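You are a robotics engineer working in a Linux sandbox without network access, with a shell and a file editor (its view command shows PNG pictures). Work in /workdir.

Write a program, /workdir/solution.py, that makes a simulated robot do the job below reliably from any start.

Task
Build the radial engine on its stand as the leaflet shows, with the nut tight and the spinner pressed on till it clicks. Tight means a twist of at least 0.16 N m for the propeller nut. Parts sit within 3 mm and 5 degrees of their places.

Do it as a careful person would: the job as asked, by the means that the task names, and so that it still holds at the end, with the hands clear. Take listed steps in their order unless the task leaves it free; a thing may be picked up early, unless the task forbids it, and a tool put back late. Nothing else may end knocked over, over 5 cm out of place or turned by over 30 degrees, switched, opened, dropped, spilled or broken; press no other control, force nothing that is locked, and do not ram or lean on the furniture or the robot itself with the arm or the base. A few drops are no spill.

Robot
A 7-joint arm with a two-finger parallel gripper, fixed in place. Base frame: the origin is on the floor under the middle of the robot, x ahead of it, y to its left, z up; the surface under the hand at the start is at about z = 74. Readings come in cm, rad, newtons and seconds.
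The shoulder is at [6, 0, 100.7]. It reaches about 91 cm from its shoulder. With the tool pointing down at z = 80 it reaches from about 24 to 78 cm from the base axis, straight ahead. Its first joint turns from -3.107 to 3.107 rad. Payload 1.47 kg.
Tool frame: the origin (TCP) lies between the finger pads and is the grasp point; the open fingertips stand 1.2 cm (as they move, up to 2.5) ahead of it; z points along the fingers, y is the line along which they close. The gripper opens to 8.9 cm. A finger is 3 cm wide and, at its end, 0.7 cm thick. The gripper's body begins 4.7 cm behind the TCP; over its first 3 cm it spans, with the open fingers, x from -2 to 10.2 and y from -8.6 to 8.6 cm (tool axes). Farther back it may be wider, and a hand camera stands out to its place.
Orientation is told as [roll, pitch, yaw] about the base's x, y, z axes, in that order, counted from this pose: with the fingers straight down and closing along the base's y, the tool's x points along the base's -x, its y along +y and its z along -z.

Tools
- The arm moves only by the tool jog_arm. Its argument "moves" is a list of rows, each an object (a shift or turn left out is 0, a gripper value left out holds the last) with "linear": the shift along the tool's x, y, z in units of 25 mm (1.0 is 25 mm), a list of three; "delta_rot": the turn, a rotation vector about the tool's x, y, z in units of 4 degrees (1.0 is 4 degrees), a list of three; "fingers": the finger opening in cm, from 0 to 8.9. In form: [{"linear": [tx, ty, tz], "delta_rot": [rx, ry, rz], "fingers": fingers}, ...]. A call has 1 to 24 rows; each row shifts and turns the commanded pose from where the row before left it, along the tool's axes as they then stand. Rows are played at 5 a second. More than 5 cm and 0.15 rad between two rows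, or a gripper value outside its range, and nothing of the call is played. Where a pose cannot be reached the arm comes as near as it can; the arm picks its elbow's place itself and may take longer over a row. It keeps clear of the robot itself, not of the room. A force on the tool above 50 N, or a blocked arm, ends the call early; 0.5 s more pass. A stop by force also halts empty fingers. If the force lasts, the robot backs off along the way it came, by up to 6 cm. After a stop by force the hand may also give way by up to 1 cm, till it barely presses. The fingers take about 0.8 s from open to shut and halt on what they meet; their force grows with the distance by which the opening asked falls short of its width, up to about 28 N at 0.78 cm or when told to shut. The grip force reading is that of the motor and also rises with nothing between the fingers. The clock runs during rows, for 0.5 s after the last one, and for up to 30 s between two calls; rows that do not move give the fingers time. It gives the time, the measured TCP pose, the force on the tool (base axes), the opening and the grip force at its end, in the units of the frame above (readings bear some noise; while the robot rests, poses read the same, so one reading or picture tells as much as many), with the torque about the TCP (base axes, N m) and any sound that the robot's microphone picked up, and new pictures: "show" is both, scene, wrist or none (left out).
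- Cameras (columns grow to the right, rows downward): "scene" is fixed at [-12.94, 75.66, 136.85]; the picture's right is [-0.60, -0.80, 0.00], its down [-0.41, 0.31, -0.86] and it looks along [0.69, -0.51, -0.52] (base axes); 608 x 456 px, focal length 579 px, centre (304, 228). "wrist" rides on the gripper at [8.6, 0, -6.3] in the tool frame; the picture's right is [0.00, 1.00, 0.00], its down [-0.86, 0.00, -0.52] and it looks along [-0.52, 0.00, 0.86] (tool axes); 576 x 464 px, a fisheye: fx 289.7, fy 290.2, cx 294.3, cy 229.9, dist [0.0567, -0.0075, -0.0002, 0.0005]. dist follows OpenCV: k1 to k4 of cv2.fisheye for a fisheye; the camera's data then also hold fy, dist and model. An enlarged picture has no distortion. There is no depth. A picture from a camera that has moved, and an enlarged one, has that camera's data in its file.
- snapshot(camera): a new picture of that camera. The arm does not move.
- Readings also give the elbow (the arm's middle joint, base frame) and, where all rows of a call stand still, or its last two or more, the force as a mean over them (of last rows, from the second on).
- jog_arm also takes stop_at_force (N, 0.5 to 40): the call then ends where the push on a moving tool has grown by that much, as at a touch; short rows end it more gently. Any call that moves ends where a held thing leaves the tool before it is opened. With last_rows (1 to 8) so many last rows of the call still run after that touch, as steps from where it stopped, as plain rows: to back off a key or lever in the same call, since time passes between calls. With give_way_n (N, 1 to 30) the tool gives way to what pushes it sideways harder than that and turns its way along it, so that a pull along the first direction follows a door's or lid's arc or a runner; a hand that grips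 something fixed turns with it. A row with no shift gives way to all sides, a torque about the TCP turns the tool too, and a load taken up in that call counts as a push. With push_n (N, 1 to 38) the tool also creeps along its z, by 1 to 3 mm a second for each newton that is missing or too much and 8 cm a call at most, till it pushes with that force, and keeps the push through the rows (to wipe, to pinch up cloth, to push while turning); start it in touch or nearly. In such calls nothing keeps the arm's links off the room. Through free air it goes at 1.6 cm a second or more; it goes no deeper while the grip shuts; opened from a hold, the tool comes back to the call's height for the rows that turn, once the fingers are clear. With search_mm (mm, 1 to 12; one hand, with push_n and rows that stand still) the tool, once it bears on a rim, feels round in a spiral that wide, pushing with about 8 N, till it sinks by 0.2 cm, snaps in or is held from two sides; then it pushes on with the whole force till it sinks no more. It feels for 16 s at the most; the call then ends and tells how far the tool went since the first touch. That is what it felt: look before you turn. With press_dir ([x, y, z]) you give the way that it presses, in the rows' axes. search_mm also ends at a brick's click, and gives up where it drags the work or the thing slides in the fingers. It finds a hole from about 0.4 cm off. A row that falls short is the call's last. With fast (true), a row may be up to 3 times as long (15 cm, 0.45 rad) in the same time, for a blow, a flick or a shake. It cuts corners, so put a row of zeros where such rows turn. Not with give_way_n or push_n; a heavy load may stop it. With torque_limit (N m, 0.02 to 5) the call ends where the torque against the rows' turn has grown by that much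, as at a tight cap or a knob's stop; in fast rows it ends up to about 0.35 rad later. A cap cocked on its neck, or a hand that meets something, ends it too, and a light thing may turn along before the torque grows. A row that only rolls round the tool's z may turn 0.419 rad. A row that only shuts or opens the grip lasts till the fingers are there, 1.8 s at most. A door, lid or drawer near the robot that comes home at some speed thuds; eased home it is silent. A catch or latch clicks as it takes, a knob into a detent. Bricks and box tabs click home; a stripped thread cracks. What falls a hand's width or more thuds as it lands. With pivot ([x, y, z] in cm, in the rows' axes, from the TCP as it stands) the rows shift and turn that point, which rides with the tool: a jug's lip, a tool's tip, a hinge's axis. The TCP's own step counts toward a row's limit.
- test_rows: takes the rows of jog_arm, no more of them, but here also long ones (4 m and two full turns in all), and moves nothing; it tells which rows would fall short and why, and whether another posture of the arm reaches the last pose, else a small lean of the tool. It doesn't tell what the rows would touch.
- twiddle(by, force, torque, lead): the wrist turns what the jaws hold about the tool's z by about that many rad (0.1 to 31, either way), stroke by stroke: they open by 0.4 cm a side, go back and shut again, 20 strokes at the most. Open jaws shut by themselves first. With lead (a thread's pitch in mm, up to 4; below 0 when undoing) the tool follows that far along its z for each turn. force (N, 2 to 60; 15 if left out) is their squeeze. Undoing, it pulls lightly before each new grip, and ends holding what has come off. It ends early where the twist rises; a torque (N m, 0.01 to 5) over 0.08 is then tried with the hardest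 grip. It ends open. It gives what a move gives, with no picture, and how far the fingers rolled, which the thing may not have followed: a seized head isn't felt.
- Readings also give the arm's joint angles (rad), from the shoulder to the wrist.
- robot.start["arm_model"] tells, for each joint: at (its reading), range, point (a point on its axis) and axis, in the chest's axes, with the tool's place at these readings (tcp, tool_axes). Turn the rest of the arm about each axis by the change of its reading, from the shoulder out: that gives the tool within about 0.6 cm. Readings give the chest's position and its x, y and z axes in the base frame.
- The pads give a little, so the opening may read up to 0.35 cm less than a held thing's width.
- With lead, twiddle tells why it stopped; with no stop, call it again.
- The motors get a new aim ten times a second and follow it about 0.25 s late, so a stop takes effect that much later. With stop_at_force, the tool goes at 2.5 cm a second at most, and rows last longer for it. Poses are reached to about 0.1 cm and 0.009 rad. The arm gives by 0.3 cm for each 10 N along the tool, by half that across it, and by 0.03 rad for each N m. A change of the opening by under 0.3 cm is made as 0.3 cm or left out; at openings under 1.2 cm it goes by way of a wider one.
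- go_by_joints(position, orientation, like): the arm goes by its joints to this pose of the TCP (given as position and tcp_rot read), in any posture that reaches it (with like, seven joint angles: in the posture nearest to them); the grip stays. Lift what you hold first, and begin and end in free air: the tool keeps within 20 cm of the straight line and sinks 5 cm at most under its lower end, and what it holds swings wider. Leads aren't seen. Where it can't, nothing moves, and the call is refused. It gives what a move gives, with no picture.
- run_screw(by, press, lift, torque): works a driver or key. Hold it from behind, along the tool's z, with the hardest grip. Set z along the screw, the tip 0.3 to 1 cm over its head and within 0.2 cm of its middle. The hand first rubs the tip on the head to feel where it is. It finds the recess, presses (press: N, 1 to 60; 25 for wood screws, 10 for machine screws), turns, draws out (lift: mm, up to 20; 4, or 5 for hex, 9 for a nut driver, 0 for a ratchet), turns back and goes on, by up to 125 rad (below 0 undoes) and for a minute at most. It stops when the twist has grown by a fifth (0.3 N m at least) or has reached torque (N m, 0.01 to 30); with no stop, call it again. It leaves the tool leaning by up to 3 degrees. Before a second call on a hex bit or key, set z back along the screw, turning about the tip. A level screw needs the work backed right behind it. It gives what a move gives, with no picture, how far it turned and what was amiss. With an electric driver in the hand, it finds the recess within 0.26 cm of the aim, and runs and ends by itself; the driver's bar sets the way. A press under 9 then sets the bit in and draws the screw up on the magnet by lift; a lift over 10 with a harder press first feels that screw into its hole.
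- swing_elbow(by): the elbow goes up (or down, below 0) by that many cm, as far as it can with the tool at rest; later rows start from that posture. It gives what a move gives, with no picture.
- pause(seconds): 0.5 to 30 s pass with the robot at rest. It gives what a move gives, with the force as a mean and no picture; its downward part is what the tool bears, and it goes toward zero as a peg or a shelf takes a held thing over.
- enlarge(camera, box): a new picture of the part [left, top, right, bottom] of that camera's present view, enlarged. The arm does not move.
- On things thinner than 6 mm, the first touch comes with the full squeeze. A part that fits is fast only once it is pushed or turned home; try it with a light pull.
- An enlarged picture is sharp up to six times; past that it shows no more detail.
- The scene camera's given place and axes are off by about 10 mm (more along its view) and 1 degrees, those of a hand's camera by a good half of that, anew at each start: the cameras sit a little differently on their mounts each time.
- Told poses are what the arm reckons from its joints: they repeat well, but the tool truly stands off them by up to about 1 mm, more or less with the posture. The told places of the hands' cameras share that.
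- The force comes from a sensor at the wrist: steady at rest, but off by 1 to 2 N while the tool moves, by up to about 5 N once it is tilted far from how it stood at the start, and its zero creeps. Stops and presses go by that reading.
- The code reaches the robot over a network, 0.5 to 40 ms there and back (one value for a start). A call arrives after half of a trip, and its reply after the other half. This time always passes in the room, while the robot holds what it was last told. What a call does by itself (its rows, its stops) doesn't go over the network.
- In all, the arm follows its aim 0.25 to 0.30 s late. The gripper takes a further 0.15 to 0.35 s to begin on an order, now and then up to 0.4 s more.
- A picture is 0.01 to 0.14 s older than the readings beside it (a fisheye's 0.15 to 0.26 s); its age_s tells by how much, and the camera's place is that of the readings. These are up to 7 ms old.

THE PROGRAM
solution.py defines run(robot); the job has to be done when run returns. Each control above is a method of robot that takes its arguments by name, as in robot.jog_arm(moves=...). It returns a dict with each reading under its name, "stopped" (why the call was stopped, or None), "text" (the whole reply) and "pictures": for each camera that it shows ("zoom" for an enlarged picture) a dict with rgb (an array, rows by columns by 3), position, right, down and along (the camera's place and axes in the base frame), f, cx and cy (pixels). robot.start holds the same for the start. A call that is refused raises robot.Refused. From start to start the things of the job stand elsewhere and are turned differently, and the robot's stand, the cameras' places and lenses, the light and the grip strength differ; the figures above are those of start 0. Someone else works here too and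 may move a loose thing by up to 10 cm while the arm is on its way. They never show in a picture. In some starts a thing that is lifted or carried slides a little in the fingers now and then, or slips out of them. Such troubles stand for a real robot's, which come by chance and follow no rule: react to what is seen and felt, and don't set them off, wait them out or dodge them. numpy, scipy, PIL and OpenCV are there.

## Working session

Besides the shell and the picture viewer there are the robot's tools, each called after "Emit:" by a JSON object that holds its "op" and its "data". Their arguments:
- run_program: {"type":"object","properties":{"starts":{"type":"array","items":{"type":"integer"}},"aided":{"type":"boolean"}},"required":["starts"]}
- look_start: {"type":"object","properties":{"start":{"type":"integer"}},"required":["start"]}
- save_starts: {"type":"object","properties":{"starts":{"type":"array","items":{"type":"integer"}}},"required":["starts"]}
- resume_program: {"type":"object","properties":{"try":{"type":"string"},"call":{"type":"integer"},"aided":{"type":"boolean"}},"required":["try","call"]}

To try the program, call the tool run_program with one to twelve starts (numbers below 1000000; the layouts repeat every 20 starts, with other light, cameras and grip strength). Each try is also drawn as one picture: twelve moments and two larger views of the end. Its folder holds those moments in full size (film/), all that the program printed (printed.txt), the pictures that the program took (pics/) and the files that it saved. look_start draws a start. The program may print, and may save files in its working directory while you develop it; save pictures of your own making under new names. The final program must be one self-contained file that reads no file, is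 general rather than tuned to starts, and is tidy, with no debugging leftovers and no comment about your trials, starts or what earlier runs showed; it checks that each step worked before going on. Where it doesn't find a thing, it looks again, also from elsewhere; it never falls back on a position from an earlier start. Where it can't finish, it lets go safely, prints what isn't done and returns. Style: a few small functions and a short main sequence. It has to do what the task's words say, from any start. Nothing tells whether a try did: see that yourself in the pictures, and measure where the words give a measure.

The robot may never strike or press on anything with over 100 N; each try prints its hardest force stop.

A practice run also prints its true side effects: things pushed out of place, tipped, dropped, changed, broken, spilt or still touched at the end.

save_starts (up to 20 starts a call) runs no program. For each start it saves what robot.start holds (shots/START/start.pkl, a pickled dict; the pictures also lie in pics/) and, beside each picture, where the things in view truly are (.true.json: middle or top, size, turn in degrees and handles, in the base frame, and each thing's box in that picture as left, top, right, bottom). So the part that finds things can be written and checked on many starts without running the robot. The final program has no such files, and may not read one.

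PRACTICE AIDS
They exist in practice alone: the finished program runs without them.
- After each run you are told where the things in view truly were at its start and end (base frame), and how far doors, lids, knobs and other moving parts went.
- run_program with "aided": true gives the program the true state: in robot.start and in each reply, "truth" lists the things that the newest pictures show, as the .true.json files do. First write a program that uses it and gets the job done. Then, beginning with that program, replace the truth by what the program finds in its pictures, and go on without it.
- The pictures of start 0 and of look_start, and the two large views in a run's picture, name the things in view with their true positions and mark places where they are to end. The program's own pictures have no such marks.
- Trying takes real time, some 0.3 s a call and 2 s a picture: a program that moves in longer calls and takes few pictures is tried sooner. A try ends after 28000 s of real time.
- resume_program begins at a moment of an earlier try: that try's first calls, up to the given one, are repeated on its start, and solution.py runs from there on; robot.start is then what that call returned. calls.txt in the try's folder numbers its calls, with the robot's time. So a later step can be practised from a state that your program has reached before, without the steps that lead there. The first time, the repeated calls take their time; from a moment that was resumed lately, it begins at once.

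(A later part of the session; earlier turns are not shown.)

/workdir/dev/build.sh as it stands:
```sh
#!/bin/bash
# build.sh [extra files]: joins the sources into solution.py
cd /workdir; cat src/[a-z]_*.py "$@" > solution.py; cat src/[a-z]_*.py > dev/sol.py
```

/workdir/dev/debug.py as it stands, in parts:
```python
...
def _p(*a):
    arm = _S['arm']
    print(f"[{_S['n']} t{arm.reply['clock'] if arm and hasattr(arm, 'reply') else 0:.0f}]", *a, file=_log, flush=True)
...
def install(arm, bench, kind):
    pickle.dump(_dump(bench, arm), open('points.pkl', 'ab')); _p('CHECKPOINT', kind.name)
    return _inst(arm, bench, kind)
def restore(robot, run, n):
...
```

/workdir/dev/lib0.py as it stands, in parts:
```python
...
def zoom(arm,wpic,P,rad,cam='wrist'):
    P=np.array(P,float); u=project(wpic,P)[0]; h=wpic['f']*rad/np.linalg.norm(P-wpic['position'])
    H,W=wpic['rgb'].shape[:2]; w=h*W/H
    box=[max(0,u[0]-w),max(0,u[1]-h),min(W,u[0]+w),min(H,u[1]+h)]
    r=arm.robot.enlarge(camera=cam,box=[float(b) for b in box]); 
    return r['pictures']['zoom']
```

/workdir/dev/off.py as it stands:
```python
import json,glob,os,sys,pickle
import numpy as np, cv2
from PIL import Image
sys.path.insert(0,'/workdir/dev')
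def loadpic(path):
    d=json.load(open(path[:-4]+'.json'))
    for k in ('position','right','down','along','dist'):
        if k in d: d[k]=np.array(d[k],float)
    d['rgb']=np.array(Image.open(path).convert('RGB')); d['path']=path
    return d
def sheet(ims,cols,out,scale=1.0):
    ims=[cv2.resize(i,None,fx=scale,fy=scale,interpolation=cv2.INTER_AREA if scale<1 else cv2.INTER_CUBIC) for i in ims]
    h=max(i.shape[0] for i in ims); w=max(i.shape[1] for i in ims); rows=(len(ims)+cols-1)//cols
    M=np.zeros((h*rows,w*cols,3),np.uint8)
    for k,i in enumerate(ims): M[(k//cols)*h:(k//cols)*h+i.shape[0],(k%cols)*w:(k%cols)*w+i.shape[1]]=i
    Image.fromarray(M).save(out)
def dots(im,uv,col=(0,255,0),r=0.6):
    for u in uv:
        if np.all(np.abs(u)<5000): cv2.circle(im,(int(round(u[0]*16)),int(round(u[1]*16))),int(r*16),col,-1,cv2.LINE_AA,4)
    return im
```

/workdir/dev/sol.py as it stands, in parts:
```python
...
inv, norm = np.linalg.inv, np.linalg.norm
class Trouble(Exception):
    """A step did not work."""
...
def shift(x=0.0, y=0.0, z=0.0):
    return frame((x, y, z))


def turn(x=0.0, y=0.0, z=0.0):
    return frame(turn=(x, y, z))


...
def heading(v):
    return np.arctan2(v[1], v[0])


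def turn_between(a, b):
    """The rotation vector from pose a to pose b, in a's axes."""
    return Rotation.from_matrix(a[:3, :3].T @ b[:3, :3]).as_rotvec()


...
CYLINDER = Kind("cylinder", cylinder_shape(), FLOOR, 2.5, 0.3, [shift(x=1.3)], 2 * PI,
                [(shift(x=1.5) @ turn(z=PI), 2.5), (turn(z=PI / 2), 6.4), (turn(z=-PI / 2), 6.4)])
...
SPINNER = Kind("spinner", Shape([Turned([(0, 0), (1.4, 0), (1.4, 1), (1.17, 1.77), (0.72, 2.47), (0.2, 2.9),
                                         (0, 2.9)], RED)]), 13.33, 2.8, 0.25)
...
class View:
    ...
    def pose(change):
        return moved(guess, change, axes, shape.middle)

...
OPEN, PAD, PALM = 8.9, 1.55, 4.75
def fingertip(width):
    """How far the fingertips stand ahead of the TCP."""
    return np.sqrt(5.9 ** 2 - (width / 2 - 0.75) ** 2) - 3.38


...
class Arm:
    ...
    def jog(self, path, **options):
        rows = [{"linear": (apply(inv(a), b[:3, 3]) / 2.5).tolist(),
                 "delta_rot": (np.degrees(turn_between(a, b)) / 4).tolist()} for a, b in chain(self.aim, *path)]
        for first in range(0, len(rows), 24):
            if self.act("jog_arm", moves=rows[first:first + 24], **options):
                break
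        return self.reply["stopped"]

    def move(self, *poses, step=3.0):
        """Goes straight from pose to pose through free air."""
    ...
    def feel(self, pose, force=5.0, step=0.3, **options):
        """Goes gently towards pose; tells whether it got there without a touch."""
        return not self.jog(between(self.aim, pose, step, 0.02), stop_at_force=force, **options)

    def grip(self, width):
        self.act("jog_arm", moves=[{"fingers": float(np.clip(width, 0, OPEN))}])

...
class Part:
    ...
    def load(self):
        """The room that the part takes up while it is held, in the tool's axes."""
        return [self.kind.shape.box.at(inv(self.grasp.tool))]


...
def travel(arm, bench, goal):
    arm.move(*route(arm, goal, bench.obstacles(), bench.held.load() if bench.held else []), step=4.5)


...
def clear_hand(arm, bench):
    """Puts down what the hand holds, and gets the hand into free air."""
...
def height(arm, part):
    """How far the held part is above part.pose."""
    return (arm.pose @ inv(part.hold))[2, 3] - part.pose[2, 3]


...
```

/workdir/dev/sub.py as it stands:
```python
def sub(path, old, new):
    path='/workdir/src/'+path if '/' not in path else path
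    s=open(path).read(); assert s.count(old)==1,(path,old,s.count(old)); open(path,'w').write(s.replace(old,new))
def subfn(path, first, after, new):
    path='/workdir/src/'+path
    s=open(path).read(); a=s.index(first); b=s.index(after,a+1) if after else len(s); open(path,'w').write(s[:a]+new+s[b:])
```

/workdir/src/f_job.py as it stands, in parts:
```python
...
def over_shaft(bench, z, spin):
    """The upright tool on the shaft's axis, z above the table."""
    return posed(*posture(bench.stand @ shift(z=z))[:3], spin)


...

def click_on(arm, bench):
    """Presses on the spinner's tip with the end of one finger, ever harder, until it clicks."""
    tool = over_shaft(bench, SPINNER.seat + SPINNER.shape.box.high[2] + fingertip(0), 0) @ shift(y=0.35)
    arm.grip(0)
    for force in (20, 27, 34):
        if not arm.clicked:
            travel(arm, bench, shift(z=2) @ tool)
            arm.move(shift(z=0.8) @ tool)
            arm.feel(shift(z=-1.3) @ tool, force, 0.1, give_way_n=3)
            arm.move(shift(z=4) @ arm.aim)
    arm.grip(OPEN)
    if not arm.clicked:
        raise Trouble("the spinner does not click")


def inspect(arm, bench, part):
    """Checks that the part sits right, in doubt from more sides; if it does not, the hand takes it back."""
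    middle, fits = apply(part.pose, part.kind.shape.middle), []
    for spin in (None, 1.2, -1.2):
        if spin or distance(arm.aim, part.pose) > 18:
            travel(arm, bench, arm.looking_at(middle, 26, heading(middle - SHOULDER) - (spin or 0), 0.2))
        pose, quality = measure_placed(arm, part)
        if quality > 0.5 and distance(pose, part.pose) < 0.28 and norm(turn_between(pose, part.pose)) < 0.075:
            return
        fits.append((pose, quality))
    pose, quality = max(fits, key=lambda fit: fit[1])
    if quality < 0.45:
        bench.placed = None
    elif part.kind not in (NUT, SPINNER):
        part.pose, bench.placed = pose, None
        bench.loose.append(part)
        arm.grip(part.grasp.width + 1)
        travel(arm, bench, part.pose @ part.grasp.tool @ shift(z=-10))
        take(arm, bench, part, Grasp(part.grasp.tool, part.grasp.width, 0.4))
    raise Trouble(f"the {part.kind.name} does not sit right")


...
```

```bash
cd /workdir && grep -v "  fit" runs/028_start30/log.txt | cut -c1-200; cd dev; python - <<'EOF'
from fits import *
P=sorted(glob.glob('/workdir/runs/028_start30/pics/*zoom.png'))[-4:]
sheet([cv2.imread(p)[...,::-1].copy() for p in P],4,'/workdir/v/a.png',0.7)
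EOF
```

```text
[839 t1677] take (0.0s) spinner post [ 0.54 59.05 76.67  0.01  0.   -0.  ] w 2.81 q [ 0.41  0.67  0.15  1.71 -0.13  0.78  0.09] F [0.3, -0.5, 0.0]
[839 t1677] plan_lift (0.0s) aside 0.0 3
[846 t1689] sink (0.0s) True goal 0.30 h 0.26
[846 t1689] enter (0.6s) post [ 0.93 63.39 90.16 -0.12 -0.   -0.01] w 2.81 q [ 0.7   0.65  0.33  1.35 -0.21  1.18  0.  ] F [0.2, -0.6, 0.2]
[857 t1702] [-0.07  0.03 -0.42] [ 0. -0. -0.] F [0.0, -0.6, -0.5] M [0.08, -0.01, 0.02] w 0.0 False
[858 t1702] [-0.01  0.01 -0.27] [ 0. -0. -0.] F [0.3, -0.5, -0.2] M [0.08, 0.03, 0.01] w 0.0 False
[859 t1703] [-0.02  0.01 -0.18] [ 0. -0. -0.] F [0.2, -0.5, 0.1] M [0.07, 0.02, 0.01] w 0.0 False
[860 t1704] [-0.    0.01 -0.17] [ 0.  0. -0.] F [-0.2, -1.0, 2.8] M [0.08, 0.04, 0.01] w 0.0 False
[861 t1704] [ 0.02  0.   -0.17] [ 0.  0. -0.] F [-0.5, -1.3, 4.1] M [0.07, 0.03, 0.01] w 0.0 False
[864 t1707] [ 0.02 -0.01 -0.16] [0. 0. 0.] F [-0.7, -1.6, 6.1] M [0.07, 0.03, 0.02] w 0.0 False
[865 t1708] [ 0.08 -0.02 -0.15] [0. 0. 0.] F [-1.0, -2.2, 7.8] M [0.07, 0.06, 0.01] w 0.0 False
[866 t1708] [ 0.1  -0.05 -0.15] [0. 0. 0.] F [-1.1, -2.2, 9.8] M [0.06, 0.08, 0.02] w 0.0 False
[867 t1709] [ 0.14 -0.07 -0.14] [0. 0. 0.] F [-1.2, -2.1, 11.2] M [0.05, 0.09, 0.02] w 0.0 False
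[868 t1710] [ 0.13 -0.04 -0.13] [0.   0.01 0.  ] F [-1.0, -2.1, 12.2] M [0.06, 0.07, 0.02] w 0.0 False
[871 t1712]   TEXT jog_arm heard: snap
[871 t1712] [ 0.2  -0.06 -0.03] [0.   0.01 0.  ] F [-0.9, -2.2, 13.5] M [0.05, 0.06, 0.02] w 0.0 True
```

View /workdir/v/a.png

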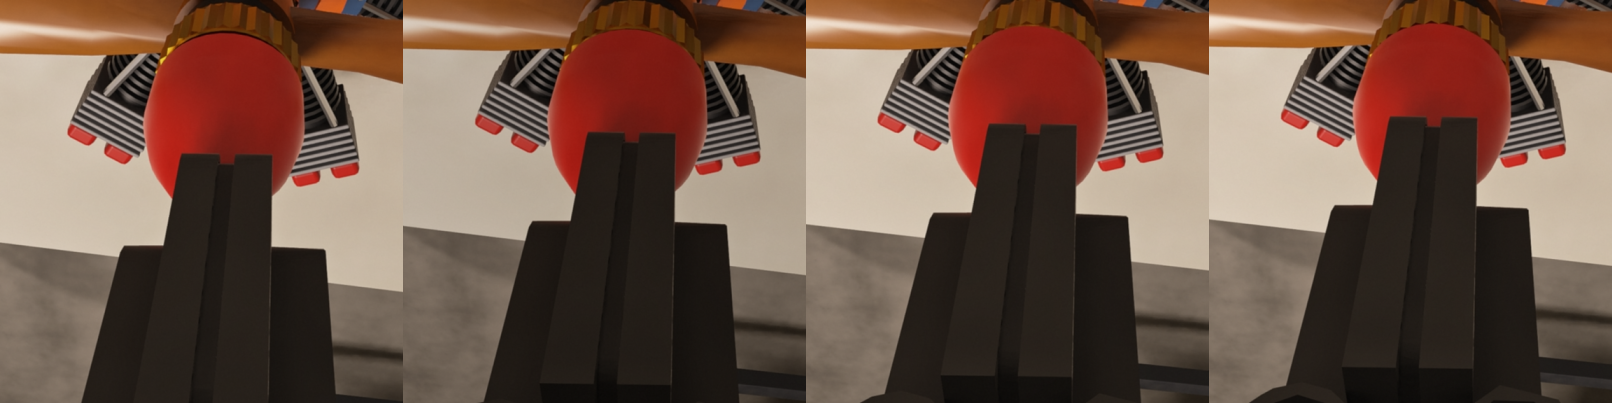

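```bash
cd /workdir/dev && python - <<'EOF'
from sub import *
subfn('f_job.py','def click_on','def inspect','''def click_on(arm, bench):
    """Presses on the spinner's tip with the end of one finger, ever harder, until it clicks."""
    tool = over_shaft(bench, SPINNER.seat + SPINNER.shape.box.high[2] + fingertip(0), 0) @ shift(y=0.35)
    arm.grip(0)
    travel(arm, bench, shift(z=2) @ tool)
    arm.move(shift(z=0.6) @ tool)
    for _ in range(30):
        pressed = norm(arm.reply["force"]) > 35 or arm.pose[2, 3] < tool[2, 3] - 0.5
        if arm.clicked or pressed or arm.jog([arm.aim @ shift(z=0.15)]):
            break
    arm.move(shift(z=4) @ arm.aim)
    arm.grip(OPEN)
    if not arm.clicked:
        raise Trouble("the spinner does not click")


''')
EOF
cd ..; F='grep -v fit.stand\|calibrate\|plan_lift'; sed -n '/^\[29[0-9] /,/^\[31[0-9] .*clear_hand/p' runs/027_start30/log.txt | $F | cut -c1-230 | tail -22; echo; sed -n '/^\[46[0-9] /,/^\[65[0-9] /p' runs/027_start30/log.txt | $F | cut -c1-230 | head -60
```

```text
[296 t521]     feel False left [0.03 0.02 0.51] F [0.6, -0.6, 0.2] M [0.06, 0.03, -0.02]
[297 t522]     feel False left [-0.01 -0.06  0.43] F [0.4, -0.3, -0.3] M [0.04, 0.04, 0.0]
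[298 t523] sink (0.0s) True goal 1.50 h 1.61
[298 t523] enter (0.3s) post [ 0.82 61.31 81.92  1.81  0.   -0.03] w 2.48 q [ 1.15  0.68 -0.42  1.58  0.36  0.94  1.59] F [0.1, -0.7, 1.1]
[298 t523] sink (0.0s) True goal 2.00 h 1.61
[299 t525]     feel False left [-0.02  0.02  0.49] F [0.4, -0.1, -0.7] M [0.05, 0.0, -0.09]
[300 t526]     feel False left [0.01 0.   0.46] F [0.1, -0.6, 0.3] M [0.09, 0.03, -0.1]
[301 t527]     feel False left [ 0.01 -0.03  0.41] F [0.1, -0.1, 0.3] M [0.0, 0.04, -0.09]
[302 t528]     feel False left [ 0.   -0.01  0.37] F [0.2, -0.2, 0.2] M [0.03, 0.03, -0.11]
[303 t529]     feel False left [-0.01  0.01  0.36] F [0.1, -0.1, 0.3] M [0.01, 0.04, -0.11]
[304 t530] sink (0.0s) True goal 0.60 h 0.92
[305 t531]     feel False left [-0.02 -0.01  0.61] F [-0.3, -0.1, -0.1] M [-0.05, 0.03, -0.19]
[306 t533]     feel False left [0.01 0.01 0.6 ] F [-0.1, 0.0, 0.5] M [-0.03, 0.02, -0.22]
[307 t534]     feel False left [0.   0.   0.58] F [0.1, 0.2, 0.8] M [-0.05, 0.04, -0.23]
[308 t535]     feel False left [-0.01  0.02  0.54] F [0.0, 0.4, 0.8] M [-0.06, 0.01, -0.23]
[309 t536]     feel False left [0.   0.   0.52] F [-0.1, 0.4, 0.8] M [-0.06, -0.03, -0.25]
[309 t536] sink (0.0s) False goal 0.20 h 0.72
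[309 t536] lower TROUBLE the cylinder sticks post [ 0.82 61.3  81.02  1.82  0.   -0.04] w 2.48 q [ 1.14  0.69 -0.41  1.59  0.36  0.92  1.59] F [-0.1, 0.4, 0.8]
[310 t536]   TEXT swing_elbow out of reach, approached as far as the arm can: row 1
[314 t552]     feel False left [ 0.06 -0.04  0.1 ] F [0.6, -0.4, 0.6] M [0.08, 0.06, 0.0]
[317 t556] set_down (0.0s) post [ 0.67 60.72 84.78  1.81  0.    0.  ] w 4.08 q [ 0.87  0.59 -0.25  1.59  0.17  0.98  1.71] F [0.2, -0.2, -0.1]
[317 t556] clear_hand (0.1s) post [ 0.67 60.72 84.78  1.81  0.    0.  ] w 4.08 q [ 0.87  0.59 -0.25  1.59  0.17  0.98  1.71] F [0.2, -0.2, -0.1]

[461 t811] set_down (0.0s) post [ 1.41 62.69 84.34 -2.42 -0.    0.  ] w 8.04 q [ 0.83  0.84  0.83  1.45 -0.65  1.14 -2.07] F [0.1, -0.7, -0.1]
[465 t818]   fit cylinder q=0.83 d=[-0.08  0.15 -0.  ] r(deg)=[-0.  -0.  -0.1] err [-0.1   0.05 -0.  ] yaw -0.6 truetilt 0
[470 t825] take (0.0s) cylinder post [ 1.43 63.7  76.76 -0.83 -0.    0.  ] w 2.48 q [ 1.06  0.88  0.51  1.44 -0.48  0.94 -0.57] F [0.1, -0.5, 0.0]
[471 t827] install TROUBLE the hand cannot get at the place of the cylinder post [ 1.43 63.75 81.06 -0.83  0.01 -0.  ] w 2.48 q [ 1.04  0.82  0.53  1.42 -0.44  1.03 -0.59] F [0.0, -0.5, -0.5]
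[472 t827]   TEXT swing_elbow out of reach, approached as far as the arm can: row 1
[474 t833]     feel False left [-0.05 -0.02  0.07] F [0.1, -0.4, 0.3] M [0.11, 0.03, 0.0]
[477 t836] set_down (0.0s) post [ 1.43 63.57 84.82 -0.83 -0.    0.  ] w 4.08 q [ 1.1   0.73  0.45  1.42 -0.33  1.07 -0.65] F [0.1, -0.4, -0.2]
[477 t836] clear_hand (0.0s) post [ 1.43 63.57 84.82 -0.83 -0.    0.  ] w 4.08 q [ 1.1   0.73  0.45  1.42 -0.33  1.07 -0.65] F [0.1, -0.4, -0.2]
[479 t841] withdraw (0.0s) post [  1.43  53.98 108.02  -1.57  -0.    -0.  ] w 4.08 q [ 1.39  0.22  0.04  1.44 -0.01  1.48 -1.56] F [0.4, -0.6, -0.1]
[510 t895]   TRUTH 
[510 t895] find_parts (5.8s) propeller[38.4 70.5] nose case[77.4 34.5] ignition ri[73.4 17. ] cylinder[16.1 61.8] spinner[56.7 30.1] pressure wa[64.3 15.9] propeller n[46.8 40. ] drive washe[51.6 20.7]
[510 t895] take_stock (32.2s) 
[510 t895] CHECKPOINT cylinder
[515 t936]   fit cylinder q=0.84 d=[-0.04  0.04 -0.  ] r(deg)=[-0.   -0.   -3.21] err [ 0.01  0.06 -0.  ] yaw 0.4 truetilt 0
[520 t944] take (0.0s) cylinder post [ 1.42 63.55 76.82 -0.83 -0.   -0.  ] w 2.52 q [ 1.49  0.8  -0.08  1.47  0.07  0.88 -0.87] F [0.2, -0.7, 0.0]
[521 t946] install TROUBLE the hand cannot get at the place of the cylinder post [ 1.43 63.5  81.02 -0.83 -0.    0.  ] w 2.52 q [ 1.48  0.73 -0.07  1.46  0.06  0.96 -0.87] F [0.3, -0.6, -0.3]
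[522 t946]   TEXT swing_elbow out of reach, approached as far as the arm can: row 1
[524 t952]     feel False left [0.06 0.01 0.12] F [0.1, -0.6, 0.4] M [0.08, 0.01, 0.0]
[527 t956] set_down (0.0s) post [ 1.43 63.59 84.85 -0.83 -0.   -0.  ] w 4.08 q [ 1.49  0.68 -0.08  1.42  0.06  1.04 -0.86] F [0.4, -0.4, 0.1]
[527 t956] clear_hand (0.0s) post [ 1.43 63.59 84.85 -0.83 -0.   -0.  ] w 4.08 q [ 1.49  0.68 -0.08  1.42  0.06  1.04 -0.86] F [0.4, -0.4, 0.1]
[528 t958] withdraw (0.0s) post [  1.43  53.99 107.99  -1.57   0.     0.  ] w 4.08 q [ 1.37  0.23  0.07  1.44 -0.01  1.48 -1.56] F [0.3, -0.6, -0.3]
[559 t1012]   TRUTH 
[559 t1012] find_parts (6.1s) propeller[38.3 70.7] nose case[77.5 34.7] ignition ri[73.4 17. ] cylinder[16.2 62. ] spinner[57.  30.1] pressure wa[64.6 15.9] propeller n[46.8 40.3] drive washe[51.7 20.9]
[559 t1012] take_stock (37.7s) 
[559 t1012] CHECKPOINT cylinder
[564 t1054]   fit cylinder q=0.85 d=[-0.18 -0.03 -0.  ] r(deg)=[-0.   -0.   -3.71] err [-0.08  0.03 -0.  ] yaw -0.1 truetilt 0
[569 t1061] take (0.0s) cylinder post [ 1.43 63.65 76.8  -0.82  0.   -0.  ] w 2.48 q [ 1.5   0.81 -0.1   1.46  0.09  0.89 -0.88] F [0.3, -0.5, -0.1]
[573 t1069]   fit cylinder q=0.75 d=[-0.17 -0.05 -0.01] r(deg)=[0.01 2.2  0.01] err [-0.06  0.07  0.03] yaw 0.3 truetilt 0
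[576 t1074] sink (0.0s) True goal 1.50 h 1.45
[576 t1074] enter (0.4s) post [ 0.92 70.64 81.73  0.14 -0.   -0.04] w 2.48 q [ 1.05  1.18 -0.39  0.67  0.36  1.38  0.03] F [0.2, -0.7, -0.5]
[576 t1074] sink (0.0s) True goal 2.00 h 1.45
[577 t1075] sink (0.0s) True goal 0.60 h 0.65
[578 t1076] sink (0.0s) True goal 0.20 h 0.31
[579 t1077]     feel False left [0.   0.   0.87] F [0.1, -0.9, 1.0] M [0.1, 0.03, 0.02]
[579 t1077] lower (0.0s) h 0.27
[582 t1080]   TEXT jog_arm out of reach, approached as far as the arm can: row 2 (row 2: the arm is stretched; short by 1.7 cm and 0.0 rad)
[583 t1081]   TEXT jog_arm out of reach, approached as far as the arm can: row 1 (row 1: the arm is stretched; short by 0.9 cm and 0.0 rad)
[583 t1082] install TROUBLE the arm fell short post [ 0.92 70.45 87.55  0.13  0.   -0.04] w 3.0 q [ 0.94  1.2  -0.13  0.43  0.13  1.56  0.1 ] F [0.4, -0.5, -0.3]
[584 t1082]   TEXT swing_elbow out of reach, approached as far as the arm can: row 1
[586 t1084]   TEXT jog_arm out of reach, approached as far as the arm can: row 3 (row 3: the arm is stretched; short by 0.8 cm and 0.0 rad)
[587 t1086]   TEXT jog_arm out of reach, approached as far as the arm can: row 1 (row 1: the arm is stretched; short by 0.4 cm and 0.0 rad)
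[588 t1086]   TEXT jog_arm out of reach, approached as far as the arm can: row 3 (row 3: the arm is stretched; short by 0.6 cm and 0.0 rad)
[588 t1087] clear_hand (0.0s) post [ 0.92 70.2  90.38  0.13  0.   -0.03] w 3.8 q [ 0.93  1.17 -0.06  0.41  0.06  1.6   0.12] F [0.4, -0.7, -0.3]
[589 t1091] withdraw (0.0s) post [  0.92  53.98 108.02   1.57   0.    -0.01] w 3.8 q [ 1.08  0.23 -0.19  1.44  0.05  1.48  1.54] F [0.4, -0.2, -0.2]
[621 t1148]   TRUTH 
[621 t1148] find_parts (4.6s) propeller[38.3 70.7] nose case[77.4 34.5] ignition ri[73.4 17. ] spinner[56.9 29.9] pressure wa[64.6 15.9] propeller n[47.  40.1] drive washe[51.6 20.7]
[621 t1148] take_stock (32.1s) 
[621 t1148] CHECKPOINT cylinder
[623 t1179]   fit cylinder q=0.72 d=[ 0.   -0.01  0.19] r(deg)=[-0.91  2.18 -0.24] err [-0.06  0.05 -0.07] yaw -0.1 truetilt 2
[623 t1179] install (0.3s) =====cylinder
[623 t1179] CHECKPOINT nose case
[627 t1187]   fit nose case q=0.78 d=[0.57 0.31 0.  ] r(deg)=[ 0.  0. -0.] err [-0.05  0.06  0.  ] yaw 0.0 truetilt 0
[632 t1194] take (0.0s) nose case post [ 0.45 79.63 78.06 -0.07 -0.    0.55] w 4.0 q [ 0.48  1.09 -0.05  1.13  0.18  0.38 -0.2 ] F [0.5, -0.5, 0.8]
[638 t1206] set_down (0.0s) post [ 0.4  58.16 84.86 -0.08 -0.    0.55] w 5.6 q [ 0.33  0.32  0.1   2.26  0.25  0.01 -0.32] F [-0.3, -0.1, 0.4]
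[642 t1211]   fit nose case q=0.83 d=[-0.    0.03  0.  ] r(deg)=[-0.  0. -0.] err [-0.07  0.11  0.  ] yaw 0.0 truetilt 0
[647 t1219] take (0.0s) nose case post [ 0.4  62.73 77.58 -0.07 -0.    0.  ] w 4.0 q [ 0.5   0.76 -0.12  1.51  0.1   0.87 -0.13] F [0.2, -0.5, 0.2]
[651 t1227]   fit nose case q=0.84 d=[-0.02 -0.05 -0.01] r(deg)=[ 0.14 -0.18  0.  ] err [-0.02  0.07 -0.02] yaw 0.0 truetilt 0
```

```bash
cd /workdir/dev && python - <<'EOF'
from fits import *
import json
out=[]
for s in range(20):
    T={}
    for p in glob.glob(f'/workdir/shots/{s}/pics/*.true.json'):
        j=json.load(open(p)); j=j if isinstance(j,list) else j.get('things') or list(j.values())[0]
        for t in j: T[(t['name'],str(t.get('centre') or t.get('middle')))]=t
    st=[t for (n,_),t in T.items() if 'stand' in n]
    R=[norm(np.array(t.get('centre') or t.get('middle'))[:2]-[6,0]) for (n,_),t in T.items() if 'stand' not in n and 'leaflet' not in n]
    c=np.array(st[0].get('centre') or st[0].get('middle')) if st else np.zeros(3)
    print(s,c[:2],f"r {norm(c[:2]-[6,0]):.1f} bearing {heading(c-[6,0,0]):.2f} yaw {st[0]['yaw'] if st else 0} parts r {min(R):.0f}..{max(R):.0f}")
EOF
cd ..; F='grep -v fit.stand\|calibrate\|plan_lift'; for k in "36 44" "37 211" "41 268" "32 406" "30 67"; do set -- $k; echo "== $1"; $F runs/027_start$1/log.txt | grep -B4 -A0 "^\[$2 .*TROUBLE" | cut -c1-230; done
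```

```text
0 [0. 0.] r 6.0 bearing 3.14 yaw 0 parts r 34..79
1 [0. 0.] r 6.0 bearing 3.14 yaw 0 parts r 27..70
2 [0. 0.] r 6.0 bearing 3.14 yaw 0 parts r 36..82
3 [0. 0.] r 6.0 bearing 3.14 yaw 0 parts r 37..80
4 [0. 0.] r 6.0 bearing 3.14 yaw 0 parts r 40..79
5 [0. 0.] r 6.0 bearing 3.14 yaw 0 parts r 35..85
6 [0. 0.] r 6.0 bearing 3.14 yaw 0 parts r 41..82
7 [0. 0.] r 6.0 bearing 3.14 yaw 0 parts r 40..81
8 [0. 0.] r 6.0 bearing 3.14 yaw 0 parts r 34..83
9 [0. 0.] r 6.0 bearing 3.14 yaw 0 parts r 37..77
10 [0. 0.] r 6.0 bearing 3.14 yaw 0 parts r 50..80
11 [0. 0.] r 6.0 bearing 3.14 yaw 0 parts r 39..78
12 [0. 0.] r 6.0 bearing 3.14 yaw 0 parts r 32..78
13 [0. 0.] r 6.0 bearing 3.14 yaw 0 parts r 31..82
14 [0. 0.] r 6.0 bearing 3.14 yaw 0 parts r 45..76
15 [0. 0.] r 6.0 bearing 3.14 yaw 0 parts r 32..82
16 [0. 0.] r 6.0 bearing 3.14 yaw 0 parts r 35..72
17 [0. 0.] r 6.0 bearing 3.14 yaw 0 parts r 34..82
18 [0. 0.] r 6.0 bearing 3.14 yaw 0 parts r 30..66
19 [0. 0.] r 6.0 bearing 3.14 yaw 0 parts r 35..79
== 36
[36 t67] take_stock (19.5s) 
[36 t67] CHECKPOINT exhaust ring
[40 t90]   fit exhaust ring q=0.65 d=[-0.14 -0.1  -0.  ] r(deg)=[-0. -0.  0.] err [ 0.01  0.01 -0.  ] yaw 0.0 truetilt 0
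[44 t95]     feel False left [0.24 0.1  1.23] F [-0.3, 0.0, 1.1] M [0.0, 0.01, -0.01]
[44 t95] take TROUBLE the fingers met something on the way to the exhaust ring post [ 0.37 63.71 78.15  1.42 -0.2   0.  ] w 2.56 q [ 0.42  0.97 -0.07  1.09  0.02  1.28  1.42] F [-0.3, 0.0, 1.1]
== 37
[202 t338]   fit cylinder q=0.83 d=[-0.01 -0.02 -0.16] r(deg)=[-2.07 -0.39  0.02] err [ 0.14  0.09 -0.05] yaw 0.6 truetilt 2
[202 t338] install (1.0s) =====cylinder
[202 t338] CHECKPOINT cylinder
[206 t345]   fit cylinder q=0.73 d=[-0.14  0.15 -0.  ] r(deg)=[ 0.   -0.    5.58] err [ 0.09  0.17 -0.  ] yaw -0.0 truetilt 0
[211 t353] take TROUBLE the cylinder was missed post [ 1.32 82.25 76.85  0.22  0.    0.7 ] w 0.0 q [ 1.28  1.21  0.07  1.   -0.64  0.3   0.74] F [-0.2, -0.3, -0.2]
== 41
[262 t428] lower (0.0s) h 0.08
[268 t435]   fit cylinder q=0.82 d=[ 0.06 -0.   -0.1 ] r(deg)=[-0.36  0.25 -0.01] err [0.15 0.02 0.  ] yaw -0.5 truetilt 2
[268 t435] install (1.6s) =====cylinder
[268 t435] CHECKPOINT cylinder
[268 t435] install TROUBLE no cylinder within reach post [-1.01 32.25 88.43  2.47 -0.01 -0.  ] w 8.83 q [-0.65 -0.41 -0.37  2.67 -0.18  0.87  2.6 ] F [0.4, -0.2, 0.4]
== 32
[396 t690] find_parts (4.2s) propeller[66.6 38.7] nose case[ 52.1 -27.1] ignition ri[ 41.7 -15. ] spinner[37.6 -0.2] pressure wa[ 61.9 -19.7] propeller n[ 57.9 -35.1] drive washe[65.4 11.1]
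[396 t690] take_stock (47.4s) 
[396 t690] CHECKPOINT nose case
[401 t730]   fit nose case q=0.82 d=[-0.12 -0.    0.  ] r(deg)=[-0.  0. -0.] err [-0.01 -0.04  0.  ] yaw 0.0 truetilt 0
[406 t737] take TROUBLE the nose case was missed post [-0.53 53.4  77.55 -1.59  0.   -0.  ] w 0.0 q [-0.38  0.5  -0.17  1.97  0.12  0.69 -1.67] F [-0.5, 0.5, 0.4]
== 30
[58 t115]   fit exhaust ring q=0.70 d=[0.05 0.06 0.16] r(deg)=[ 0.2 -0.1  0. ] err [-0.08  0.04  0.12] yaw 0.0 truetilt 0
[58 t115] install (2.1s) =====exhaust ring
[58 t115] CHECKPOINT cam gear
[62 t122]   fit cam gear q=0.86 d=[ 0.08  0.09 -0.  ] r(deg)=[0. 0. 0.] err [-0.03  0.04 -0.  ] yaw 0.0 truetilt 0
[67 t130] take TROUBLE the cam gear was missed post [ 0.4  68.11 78.97  1.2  -0.    0.  ] w 0.0 q [ 0.64  1.   -0.41  1.11  0.38  1.11  1.02] F [0.4, 0.0, -0.1]
```

```bash
cd /workdir; F='grep -v fit.stand\|calibrate\|plan_lift'; $F runs/027_start30/log.txt | grep -B7 "^\[296 " | cut -c1-230; for k in "36 exhaust" "37 cylinder" "32 nose" "30 cam"; do set -- $k; echo "== $1"; grep "find_parts" runs/027_start$1/log.txt | cut -c1-330; done; grep find_parts runs/027_start41/log.txt | cut -c1-400
```

```text
[280 t498]   fit cylinder q=0.74 d=[-0.86  0.13 -0.  ] r(deg)=[ -0.     0.   -13.14] err [-0.04  0.04 -0.  ] yaw 0.3 truetilt 0
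[285 t506] take (0.0s) cylinder post [ 0.63 49.95 76.82  2.42 -0.    0.  ] w 2.48 q [ 1.24  0.51 -0.62  2.1   0.47  0.67  2.09] F [0.4, -0.4, 0.1]
[289 t512]   fit cylinder q=0.78 d=[ 0.08  0.03 -0.03] r(deg)=[0.06 0.24 0.53] err [-0.06 -0.03  0.08] yaw -0.6 truetilt 0
[292 t516]     feel False left [ 0.06 -0.07  0.61] F [1.3, -1.7, 0.5] M [0.05, 0.02, -0.02]
[293 t517]     feel False left [0.04 0.01 0.57] F [0.7, -1.4, 0.5] M [0.04, 0.03, -0.01]
[294 t518]     feel False left [ 0.01 -0.01  0.54] F [0.3, -1.1, 0.3] M [0.06, 0.01, 0.0]
[295 t520]     feel False left [ 0.02 -0.03  0.49] F [0.4, -0.9, -0.1] M [0.08, 0.04, 0.01]
[296 t521]     feel False left [0.03 0.02 0.51] F [0.6, -0.6, 0.2] M [0.06, 0.03, -0.02]
== 36
[36 t67] find_parts (5.8s) exhaust rin[60.2 19.9] propeller[33.2 53.7] nose case[70.3 12.1] ignition ri[62.9  1.7] cylinder[24.  52.4] cylinder[30.3 24.6] cylinder[31.2 67.4] cylinder[20.  34.4] cylinder[15.  50.8] cylinder[33.7 37.6] cylinder[40.4 16.3] spinner[70.6 -1.3] pressure wa[57.7  7.5] cam gear[47.6 13.9] propeller n[7
[83 t167] find_parts (5.6s) exhaust rin[61.8 24.3] propeller[33.2 53.7] nose case[70.2 12.1] ignition ri[62.8  1.5] cylinder[30.4 24.5] cylinder[20.5 34.4] cylinder[14.9 50.7] cylinder[33.9 37.7] cylinder[31.  67.4] cylinder[24.  52.4] cylinder[40.4 16.2] spinner[70.7 -1.3] pressure wa[57.7  7.4] cam gear[47.6 13.8] propeller n[
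== 37
[35 t63] find_parts (6.4s) exhaust rin[49.3 31.3] propeller[22.9 65.5] nose case[41.5 14.2] ignition ri[66.1 23. ] cylinder[13.9 42.6] cylinder[18.7 52.2] cylinder[ 4.7 58. ] cylinder[23.9 56.1] cylinder[-4.1 72.7] cylinder[ 4.8 72.6] cylinder[27.  79.8] spinner[45.2 47. ] pressure wa[51.3 10.4] cam gear[40.  24.3] propeller n[5
[249 t421] find_parts (5.9s) propeller[22.9 65.5] nose case[41.5 14.2] ignition ri[66.1 23. ] cylinder[-4.2 72.9] cylinder[ 4.8 72.3] cylinder[28.  71.5] spinner[45.3 47.2] pressure wa[51.4 10.6] propeller n[56.5 19. ] drive washe[31.6 23.5]
[331 t599] find_parts (5.9s) propeller[22.9 65.5] nose case[41.7 14.4] ignition ri[66.1 23. ] cylinder[19.7 51.8] cylinder[-4.1 72.7] cylinder[ 4.8 72.6] spinner[45.2 47. ] pressure wa[51.4 10.6] propeller n[56.5 19. ] drive washe[31.5 23.4]
== 32
[36 t68] find_parts (6.3s) exhaust rin[58.6 -2.4] propeller[66.7 38.6] nose case[ 51.9 -27. ] ignition ri[ 41.6 -14.9] cylinder[43.3 25.5] cylinder[36.7 47.9] cylinder[44.2 53.7] cylinder[44.4  2.1] cylinder[52.5 37.2] cylinder[43.9 38.3] cylinder[58.  57.8] spinner[37.8 -0.3] pressure wa[ 61.9 -19.6] cam gear[40.   9.7] propell
[84 t171] find_parts (5.8s) exhaust rin[58.4 -2.5] propeller[66.8 38.7] nose case[ 51.7 -26.9] ignition ri[ 41.7 -15. ] cylinder[43.8 38.4] cylinder[43.1 25.4] cylinder[52.4 37.3] cylinder[36.6 48. ] cylinder[44.2  2.2] cylinder[44.2 53.6] cylinder[58.  57.9] spinner[37.6 -0.2] pressure wa[ 61.9 -19.5] cam gear[40.2  9.6] propel
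[396 t690] find_parts (4.2s) propeller[66.6 38.7] nose case[ 52.1 -27.1] ignition ri[ 41.7 -15. ] spinner[37.6 -0.2] pressure wa[ 61.9 -19.7] propeller n[ 57.9 -35.1] drive washe[65.4 11.1]
[444 t801] find_parts (4.2s) propeller[66.6 38.7] nose case[ 46.5 -34.4] ignition ri[ 41.7 -15. ] spinner[37.6 -0.2] pressure wa[ 61.9 -19.5] propeller n[ 57.9 -34.9] drive washe[65.4 11.1]
== 30
[32 t59] find_parts (6.3s) exhaust rin[61.8 41.1] propeller[38.3 70.7] nose case[77.4 34.5] ignition ri[73.4 17. ] cylinder[33.4 57.7] cylinder[38.9 39.4] cylinder[32.  66.7] cylinder[16.2 60. ] cylinder[24.1 73. ] cylinder[ 7.7 69.9] cylinder[47.4 30.6] spinner[56.7 30.1] pressure wa[64.6 15.9] cam gear[68.6 26.6] propeller n[4
[104 t194] find_parts (5.8s) propeller[38.4 70.5] nose case[77.4 34.5] ignition ri[73.4 17. ] cylinder[33.6 57.5] cylinder[39.1 39.3] cylinder[16.3 60.1] cylinder[32.2 66.6] cylinder[24.3 72.3] cylinder[ 7.9 69.8] cylinder[47.1 30.6] spinner[56.9 29.9] pressure wa[64.3 15.9] cam gear[47.  40.1] propeller n[69.6 34.7] drive washe
[145 t279] find_parts (5.8s) propeller[38.3 70.7] nose case[77.5 34.7] ignition ri[73.5 17.2] cylinder[33.4 57.7] cylinder[32.  66.7] cylinder[38.9 39.4] cylinder[16.3 59.8] cylinder[24.3 72.8] cylinder[ 7.9 69.8] cylinder[47.5 30.5] spinner[57.  30.1] pressure wa[64.6 15.9] cam gear[69.7 34.8] propeller n[46.8 40.3] drive washe
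[349 t614] find_parts (5.9s) propeller[38.3 70.7] nose case[77.4 34.5] ignition ri[73.4 17. ] cylinder[16.3 60.1] cylinder[24.3 72.8] cylinder[ 7.9 69.8] cylinder[53.2 39. ] spinner[57.  30.1] pressure wa[64.6 15.9] propeller n[47.  40.1] drive washe[51.9 20.7]
[510 t895] find_parts (5.8s) propeller[38.4 70.5] nose case[77.4 34.5] ignition ri[73.4 17. ] cylinder[16.1 61.8] spinner[56.7 30.1] pressure wa[64.3 15.9] propeller n[46.8 40. ] drive washe[51.6 20.7]
[559 t1012] find_parts (6.1s) propeller[38.3 70.7] nose case[77.5 34.7] ignition ri[73.4 17. ] cylinder[16.2 62. ] spinner[57.  30.1] pressure wa[64.6 15.9] propeller n[46.8 40.3] drive washe[51.7 20.9]
[621 t1148] find_parts (4.6s) propeller[38.3 70.7] nose case[77.4 34.5] ignition ri[73.4 17. ] spinner[56.9 29.9] pressure wa[64.6 15.9] propeller n[47.  40.1] drive washe[51.6 20.7]
[905 t1793] find_parts (0.8s) 
[35 t66] find_parts (5.6s) exhaust rin[ 23.5 -49.4] propeller[ 52.6 -21.3] nose case[  8.1 -45.3] ignition ri[ 14.9 -25.8] cylinder[45.4 -3.6] cylinder[ 48.6 -14.2] cylinder[ 37.6 -15.3] cylinder[60.7 -4.2] cylinder[ 26.6 -19.6] cylinder[34.5 -8. ] cylinder[97.9  2.1] spinner[ 17.1 -66.5] pressure wa[ -1.2 -47.5] cam gear[ 39.7 -24. ] propeller n[ 29. -66.] drive washe[ 12.4 -35.9]
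[308 t508] find_parts (5.8s) propeller[ 52.4 -21.5] nose case[  8.  -45.1] ignition ri[ 14.9 -25.8] cylinder[ 69.5 -26.2] spinner[ 17.1 -66.5] pressure wa[ -1.1 -47.4] propeller n[ 29.1 -65.8] drive washe[ 12.4 -35.9]
```

```bash
cd /workdir; grep CHECKPOINT runs/027_start30/log.txt | sed -n 8,11p; cat > dev/x5.py <<'EOF'
def sink(arm, part, goal, step=0.15, centre=False):
    options, stalls = {}, 0
    while stalls < 3:
        before, aside = height(arm, part), (part.pose - arm.pose @ inv(part.hold))[:2, 3] * centre
        if before < goal + 0.12 or arm.feel(shift(*aside, goal - before) @ arm.aim, 5.5, step, **options):
            return True
        p = arm.pose
        arm.jog([arm.aim] * 5, give_way_n=1)
        _p('relaxed', (arm.pose - p)[:3, 3], turn_between(p, arm.pose) * 1000, arm.reply['force'], arm.reply['moment'], 'off', (inv(part.pose) @ arm.pose @ inv(part.hold))[:3, 3], turn_between(part.pose, arm.pose @ inv(part.hold)) * 1000)
        options, centre, stalls = {"give_way_n": 1}, False, stalls + (before - height(arm, part) < 0.03)
    return height(arm, part) < goal + 0.2
def run(robot):
    arm, bench = restore(robot, '027_start30', 276)
    install(arm, bench, CYLINDER)
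EOF
bash dev/build.sh dev/debug.py dev/x5.py
```

```text
[276 t492] CHECKPOINT cylinder
[349 t614] CHECKPOINT cylinder
[375 t676] CHECKPOINT cylinder
[405 t719] CHECKPOINT cylinder
```

Emit:
{"op": "resume_program", "data": {"try": "runs/027_start30", "call": 276, "aided": true}}

```text
start 30: the program ran to its end; ended at 527 s after 25 calls; force stops 0; side effects: none; picture: runs/029_start30/film.png
truly, at the start (base frame, cm): exhaust ring middle [61.9, 41.3, 74.7], turned -30.0 degrees; cam gear middle [68.7, 26.7, 75.7], turned 105.0 degrees; nose case middle [78.0, 34.8, 75.5], turned 92.0 degrees; ignition ring middle [73.7, 17.0, 74.5], turned 104.0 degrees; drive washer middle [51.8, 20.7, 74.5], turned -119.0 degrees; two-blade propeller middle [38.5, 70.8, 74.6], turned 139.0 degrees; pressure washer middle [64.6, 15.9, 74.4], turned -104.0 degrees; engine cylinder middle [7.9, 69.8, 75.2], turned 137.0 degrees; engine cylinder middle [33.4, 57.7, 75.2], turned -177.0 degrees; engine cylinder middle [24.2, 72.5, 75.2], turned 96.0 degrees; engine cylinder middle [16.1, 59.8, 75.2], turned -94.0 degrees; engine cylinder middle [46.7, 30.6, 75.2], turned -103.0 degrees; engine cylinder middle [38.9, 39.4, 75.2], turned 157.0 degrees; engine cylinder middle [32.1, 66.8, 75.2], turned 25.0 degrees; propeller nut middle [47.0, 40.1, 74.5], turned 148.0 degrees; spinner middle [56.9, 30.0, 75.4], turned 48.0 degrees
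truly, at the end (base frame, cm): exhaust ring middle [43.9, 51.0, 76.3], turned -2.0 degrees; cam gear middle [43.8, 50.9, 79.3], turned 133.0 degrees; nose case middle [78.0, 34.8, 75.5], turned 92.0 degrees; ignition ring middle [73.7, 17.0, 74.5], turned 104.0 degrees; drive washer middle [51.8, 20.7, 74.5], turned -119.0 degrees; two-blade propeller middle [38.5, 70.8, 74.6], turned 139.0 degrees; pressure washer middle [64.6, 15.9, 74.4], turned -104.0 degrees; engine cylinder middle [7.9, 69.8, 75.2], turned 137.0 degrees; engine cylinder middle [39.0, 54.0, 78.7], turned 148.0 degrees; engine cylinder middle [24.2, 72.5, 75.2], turned 96.0 degrees; engine cylinder middle [16.1, 59.8, 75.2], turned -94.0 degrees; engine cylinder middle [46.9, 46.0, 78.7], turned -58.0 degrees; engine cylinder middle [43.2, 56.7, 78.7], turned 96.0 degrees; engine cylinder middle [49.6, 50.3, 78.7], turned -6.0 degrees; propeller nut middle [47.0, 40.1, 74.5], turned 148.0 degrees; spinner middle [56.9, 30.0, 75.4], turned 48.0 degrees
```

```bash
cd /workdir && cut -c1-220 runs/029_start30/log.txt; grep calibrate runs/027_start30/log.txt | cut -c1-150
```

```text
[276 t492] CHECKPOINT cylinder
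[280 t498]   fit cylinder q=0.74 d=[-0.84  0.13 -0.  ] r(deg)=[ -0.     0.   -13.15] err [-0.01  0.03 -0.  ] yaw 0.3 truetilt 0
[285 t505] take (0.0s) cylinder post [ 0.63 49.91 76.82  2.43 -0.    0.  ] w 2.52 q [ 1.24  0.51 -0.62  2.1   0.47  0.67  2.1 ] F [0.4, -0.3, 0.2]
[285 t505] plan_lift (0.0s) aside 0.0 3
[289 t511]   fit cylinder q=0.76 d=[-0.11 -0.01 -0.02] r(deg)=[0.23 1.09 0.41] err [-0.03  0.11  0.  ] yaw -0.2 truetilt 0
[292 t516] enter (0.2s) post [ 0.82 61.2  81.87  1.82 -0.   -0.02] w 2.52 q [ 1.16  0.68 -0.43  1.57  0.35  0.96  1.61] F [0.4, -0.2, -0.2]
[295 t520]     feel False left [ 0.02 -0.01  0.56] F [0.7, -0.7, 0.5] M [0.08, 0.06, -0.02]
[295 t520] lower (0.0s) h -0.03
[301 t526]   fit cylinder q=0.86 d=[ 0.   -0.   -0.09] r(deg)=[ 1.54  0.8  -0.06] err [-0.06  0.09 -0.01] yaw 0.1 truetilt 2
[301 t526] install (0.9s) =====cylinder
[32 t59] calibrate (0.0s) mount [0.67 0.44 1.14] [ -1.51  -2.68 -10.14] stand [43.77 50.97 73.97] 44.89 err 0.48
[32 t59] calibrate (0.0s) mount [-0.  0.  0.] [ 0.08  0.15 -0.62] stand [43.77 50.97 73.96] 44.93 err 0.47
[104 t194] calibrate (0.0s) mount [-0. -0. -0.] [ 0. -0.  0.] stand [43.77 50.97 73.97] 45.01 err 0.43
[104 t194] calibrate (0.0s) mount [-0. -0. -0.] [ 0. -0.  0.] stand [43.77 50.97 73.97] 45.01 err 0.43
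[145 t279] calibrate (0.0s) mount [-0. -0. -0.] [ 0. -0.  0.] stand [43.77 50.98 73.98] 44.97 err 0.28
[145 t279] calibrate (0.0s) mount [-0. -0. -0.] [ 0. -0.  0.] stand [43.77 50.98 73.98] 44.97 err 0.28
[349 t614] calibrate (0.0s) mount [-0.  0. -0.] [ 0. -0. -0.] stand [43.77 50.99 73.96] 45.07 err 0.55
[349 t614] calibrate (0.0s) mount [-0.  0. -0.] [ 0. -0.  0.] stand [43.77 50.99 73.96] 45.06 err 0.53
[510 t895] calibrate (0.0s) mount [0. 0. 0.] [-0.  0. -0.] stand [43.77 50.99 73.96] 45.03 err 0.41
[510 t895] calibrate (0.0s) mount [0. 0. 0.] [-0.  0. -0.] stand [43.77 50.99 73.96] 45.03 err 0.41
[559 t1012] calibrate (0.0s) mount [0. 0. 0.] [ 0.  0. -0.] stand [43.77 50.98 73.96] 45.04 err 0.34
[559 t1012] calibrate (0.0s) mount [0. 0. 0.] [ 0.  0. -0.] stand [43.77 50.98 73.96] 45.04 err 0.34
[621 t1148] calibrate (0.0s) mount [ 0. -0. -0.] [ 0.  0. -0.] stand [43.76 50.97 73.94] 45.09 err 0.73
[621 t1148] calibrate (0.0s) mount [ 0. -0. -0.] [ 0.  0. -0.] stand [43.76 50.97 73.94] 45.09 err 0.68
[905 t1793] calibrate (0.0s) mount [-0.  0.  0.] [-0. -0.  0.] stand [43.77 50.99 73.96] 45.19 err 0.72
[905 t1793] calibrate (0.0s) mount [-0.  0.  0.] [-0. -0.  0.] stand [43.77 50.99 73.95] 45.17 err 0.71
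```

```bash
cd /workdir; python - <<'EOF'
s=open('dev/x5.py').read()
s=s[:s.index('def run')]+'''_mh = measure_held
ERR = [None]
def measure_held(arm, part):
    _mh(arm, part); part.hold = ERR[0] @ part.hold
def run(robot):
    arm, bench = restore(robot, '027_start30', 276)
    for e in (shift(-2.7) @ turn(z=0.035) @ shift(2.7), shift(-2.7, 0.08) @ turn(z=-0.03) @ shift(2.7), shift(0.1, 0.12)):
        ERR[0] = e
        try: install(arm, bench, CYLINDER)
        except Trouble: clear_hand(arm, bench)
'''
open('dev/x5.py','w').write(s)
EOF
bash dev/build.sh dev/debug.py dev/x5.py
```

```text
(no output)
```

Emit:
{"op": "resume_program", "data": {"try": "runs/027_start30", "call": 276, "aided": true}}

```text
start 30: the program ran to its end; ended at 656 s after 110 calls; force stops 0; side effects: none; picture: runs/030_start30/film.png
truly, at the start (base frame, cm): exhaust ring middle [61.9, 41.3, 74.7], turned -30.0 degrees; cam gear middle [68.7, 26.7, 75.7], turned 105.0 degrees; nose case middle [78.0, 34.8, 75.5], turned 92.0 degrees; ignition ring middle [73.7, 17.0, 74.5], turned 104.0 degrees; drive washer middle [51.8, 20.7, 74.5], turned -119.0 degrees; two-blade propeller middle [38.5, 70.8, 74.6], turned 139.0 degrees; pressure washer middle [64.6, 15.9, 74.4], turned -104.0 degrees; engine cylinder middle [7.9, 69.8, 75.2], turned 137.0 degrees; engine cylinder middle [33.4, 57.7, 75.2], turned -177.0 degrees; engine cylinder middle [24.2, 72.5, 75.2], turned 96.0 degrees; engine cylinder middle [16.1, 59.8, 75.2], turned -94.0 degrees; engine cylinder middle [46.7, 30.6, 75.2], turned -103.0 degrees; engine cylinder middle [38.9, 39.4, 75.2], turned 157.0 degrees; engine cylinder middle [32.1, 66.8, 75.2], turned 25.0 degrees; propeller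 nut middle [47.0, 40.1, 74.5], turned 148.0 degrees; spinner middle [56.9, 30.0, 75.4], turned 48.0 degrees
truly, at the end (base frame, cm): exhaust ring middle [43.9, 51.0, 76.3], turned -2.0 degrees; cam gear middle [43.8, 50.9, 79.3], turned 133.0 degrees; nose case middle [78.0, 34.8, 75.5], turned 92.0 degrees; ignition ring middle [73.7, 17.0, 74.5], turned 104.0 degrees; drive washer middle [51.8, 20.7, 74.5], turned -119.0 degrees; two-blade propeller middle [38.5, 70.8, 74.6], turned 139.0 degrees; pressure washer middle [64.6, 15.9, 74.4], turned -104.0 degrees; engine cylinder middle [7.9, 69.8, 75.2], turned 137.0 degrees; engine cylinder middle [39.0, 54.0, 78.7], turned 148.0 degrees; engine cylinder middle [24.2, 72.5, 75.2], turned 96.0 degrees; engine cylinder middle [16.1, 59.8, 75.2], turned -94.0 degrees; engine cylinder middle [46.9, 46.0, 78.7], turned -58.0 degrees; engine cylinder middle [43.2, 56.7, 78.7], turned 96.0 degrees; engine cylinder middle [49.6, 50.3, 78.7], turned -6.0 degrees; propeller nut middle [47.0, 40.1, 74.5], turned 148.0 degrees; spinner middle [56.9, 30.0, 75.4], turned 48.0 degrees
```

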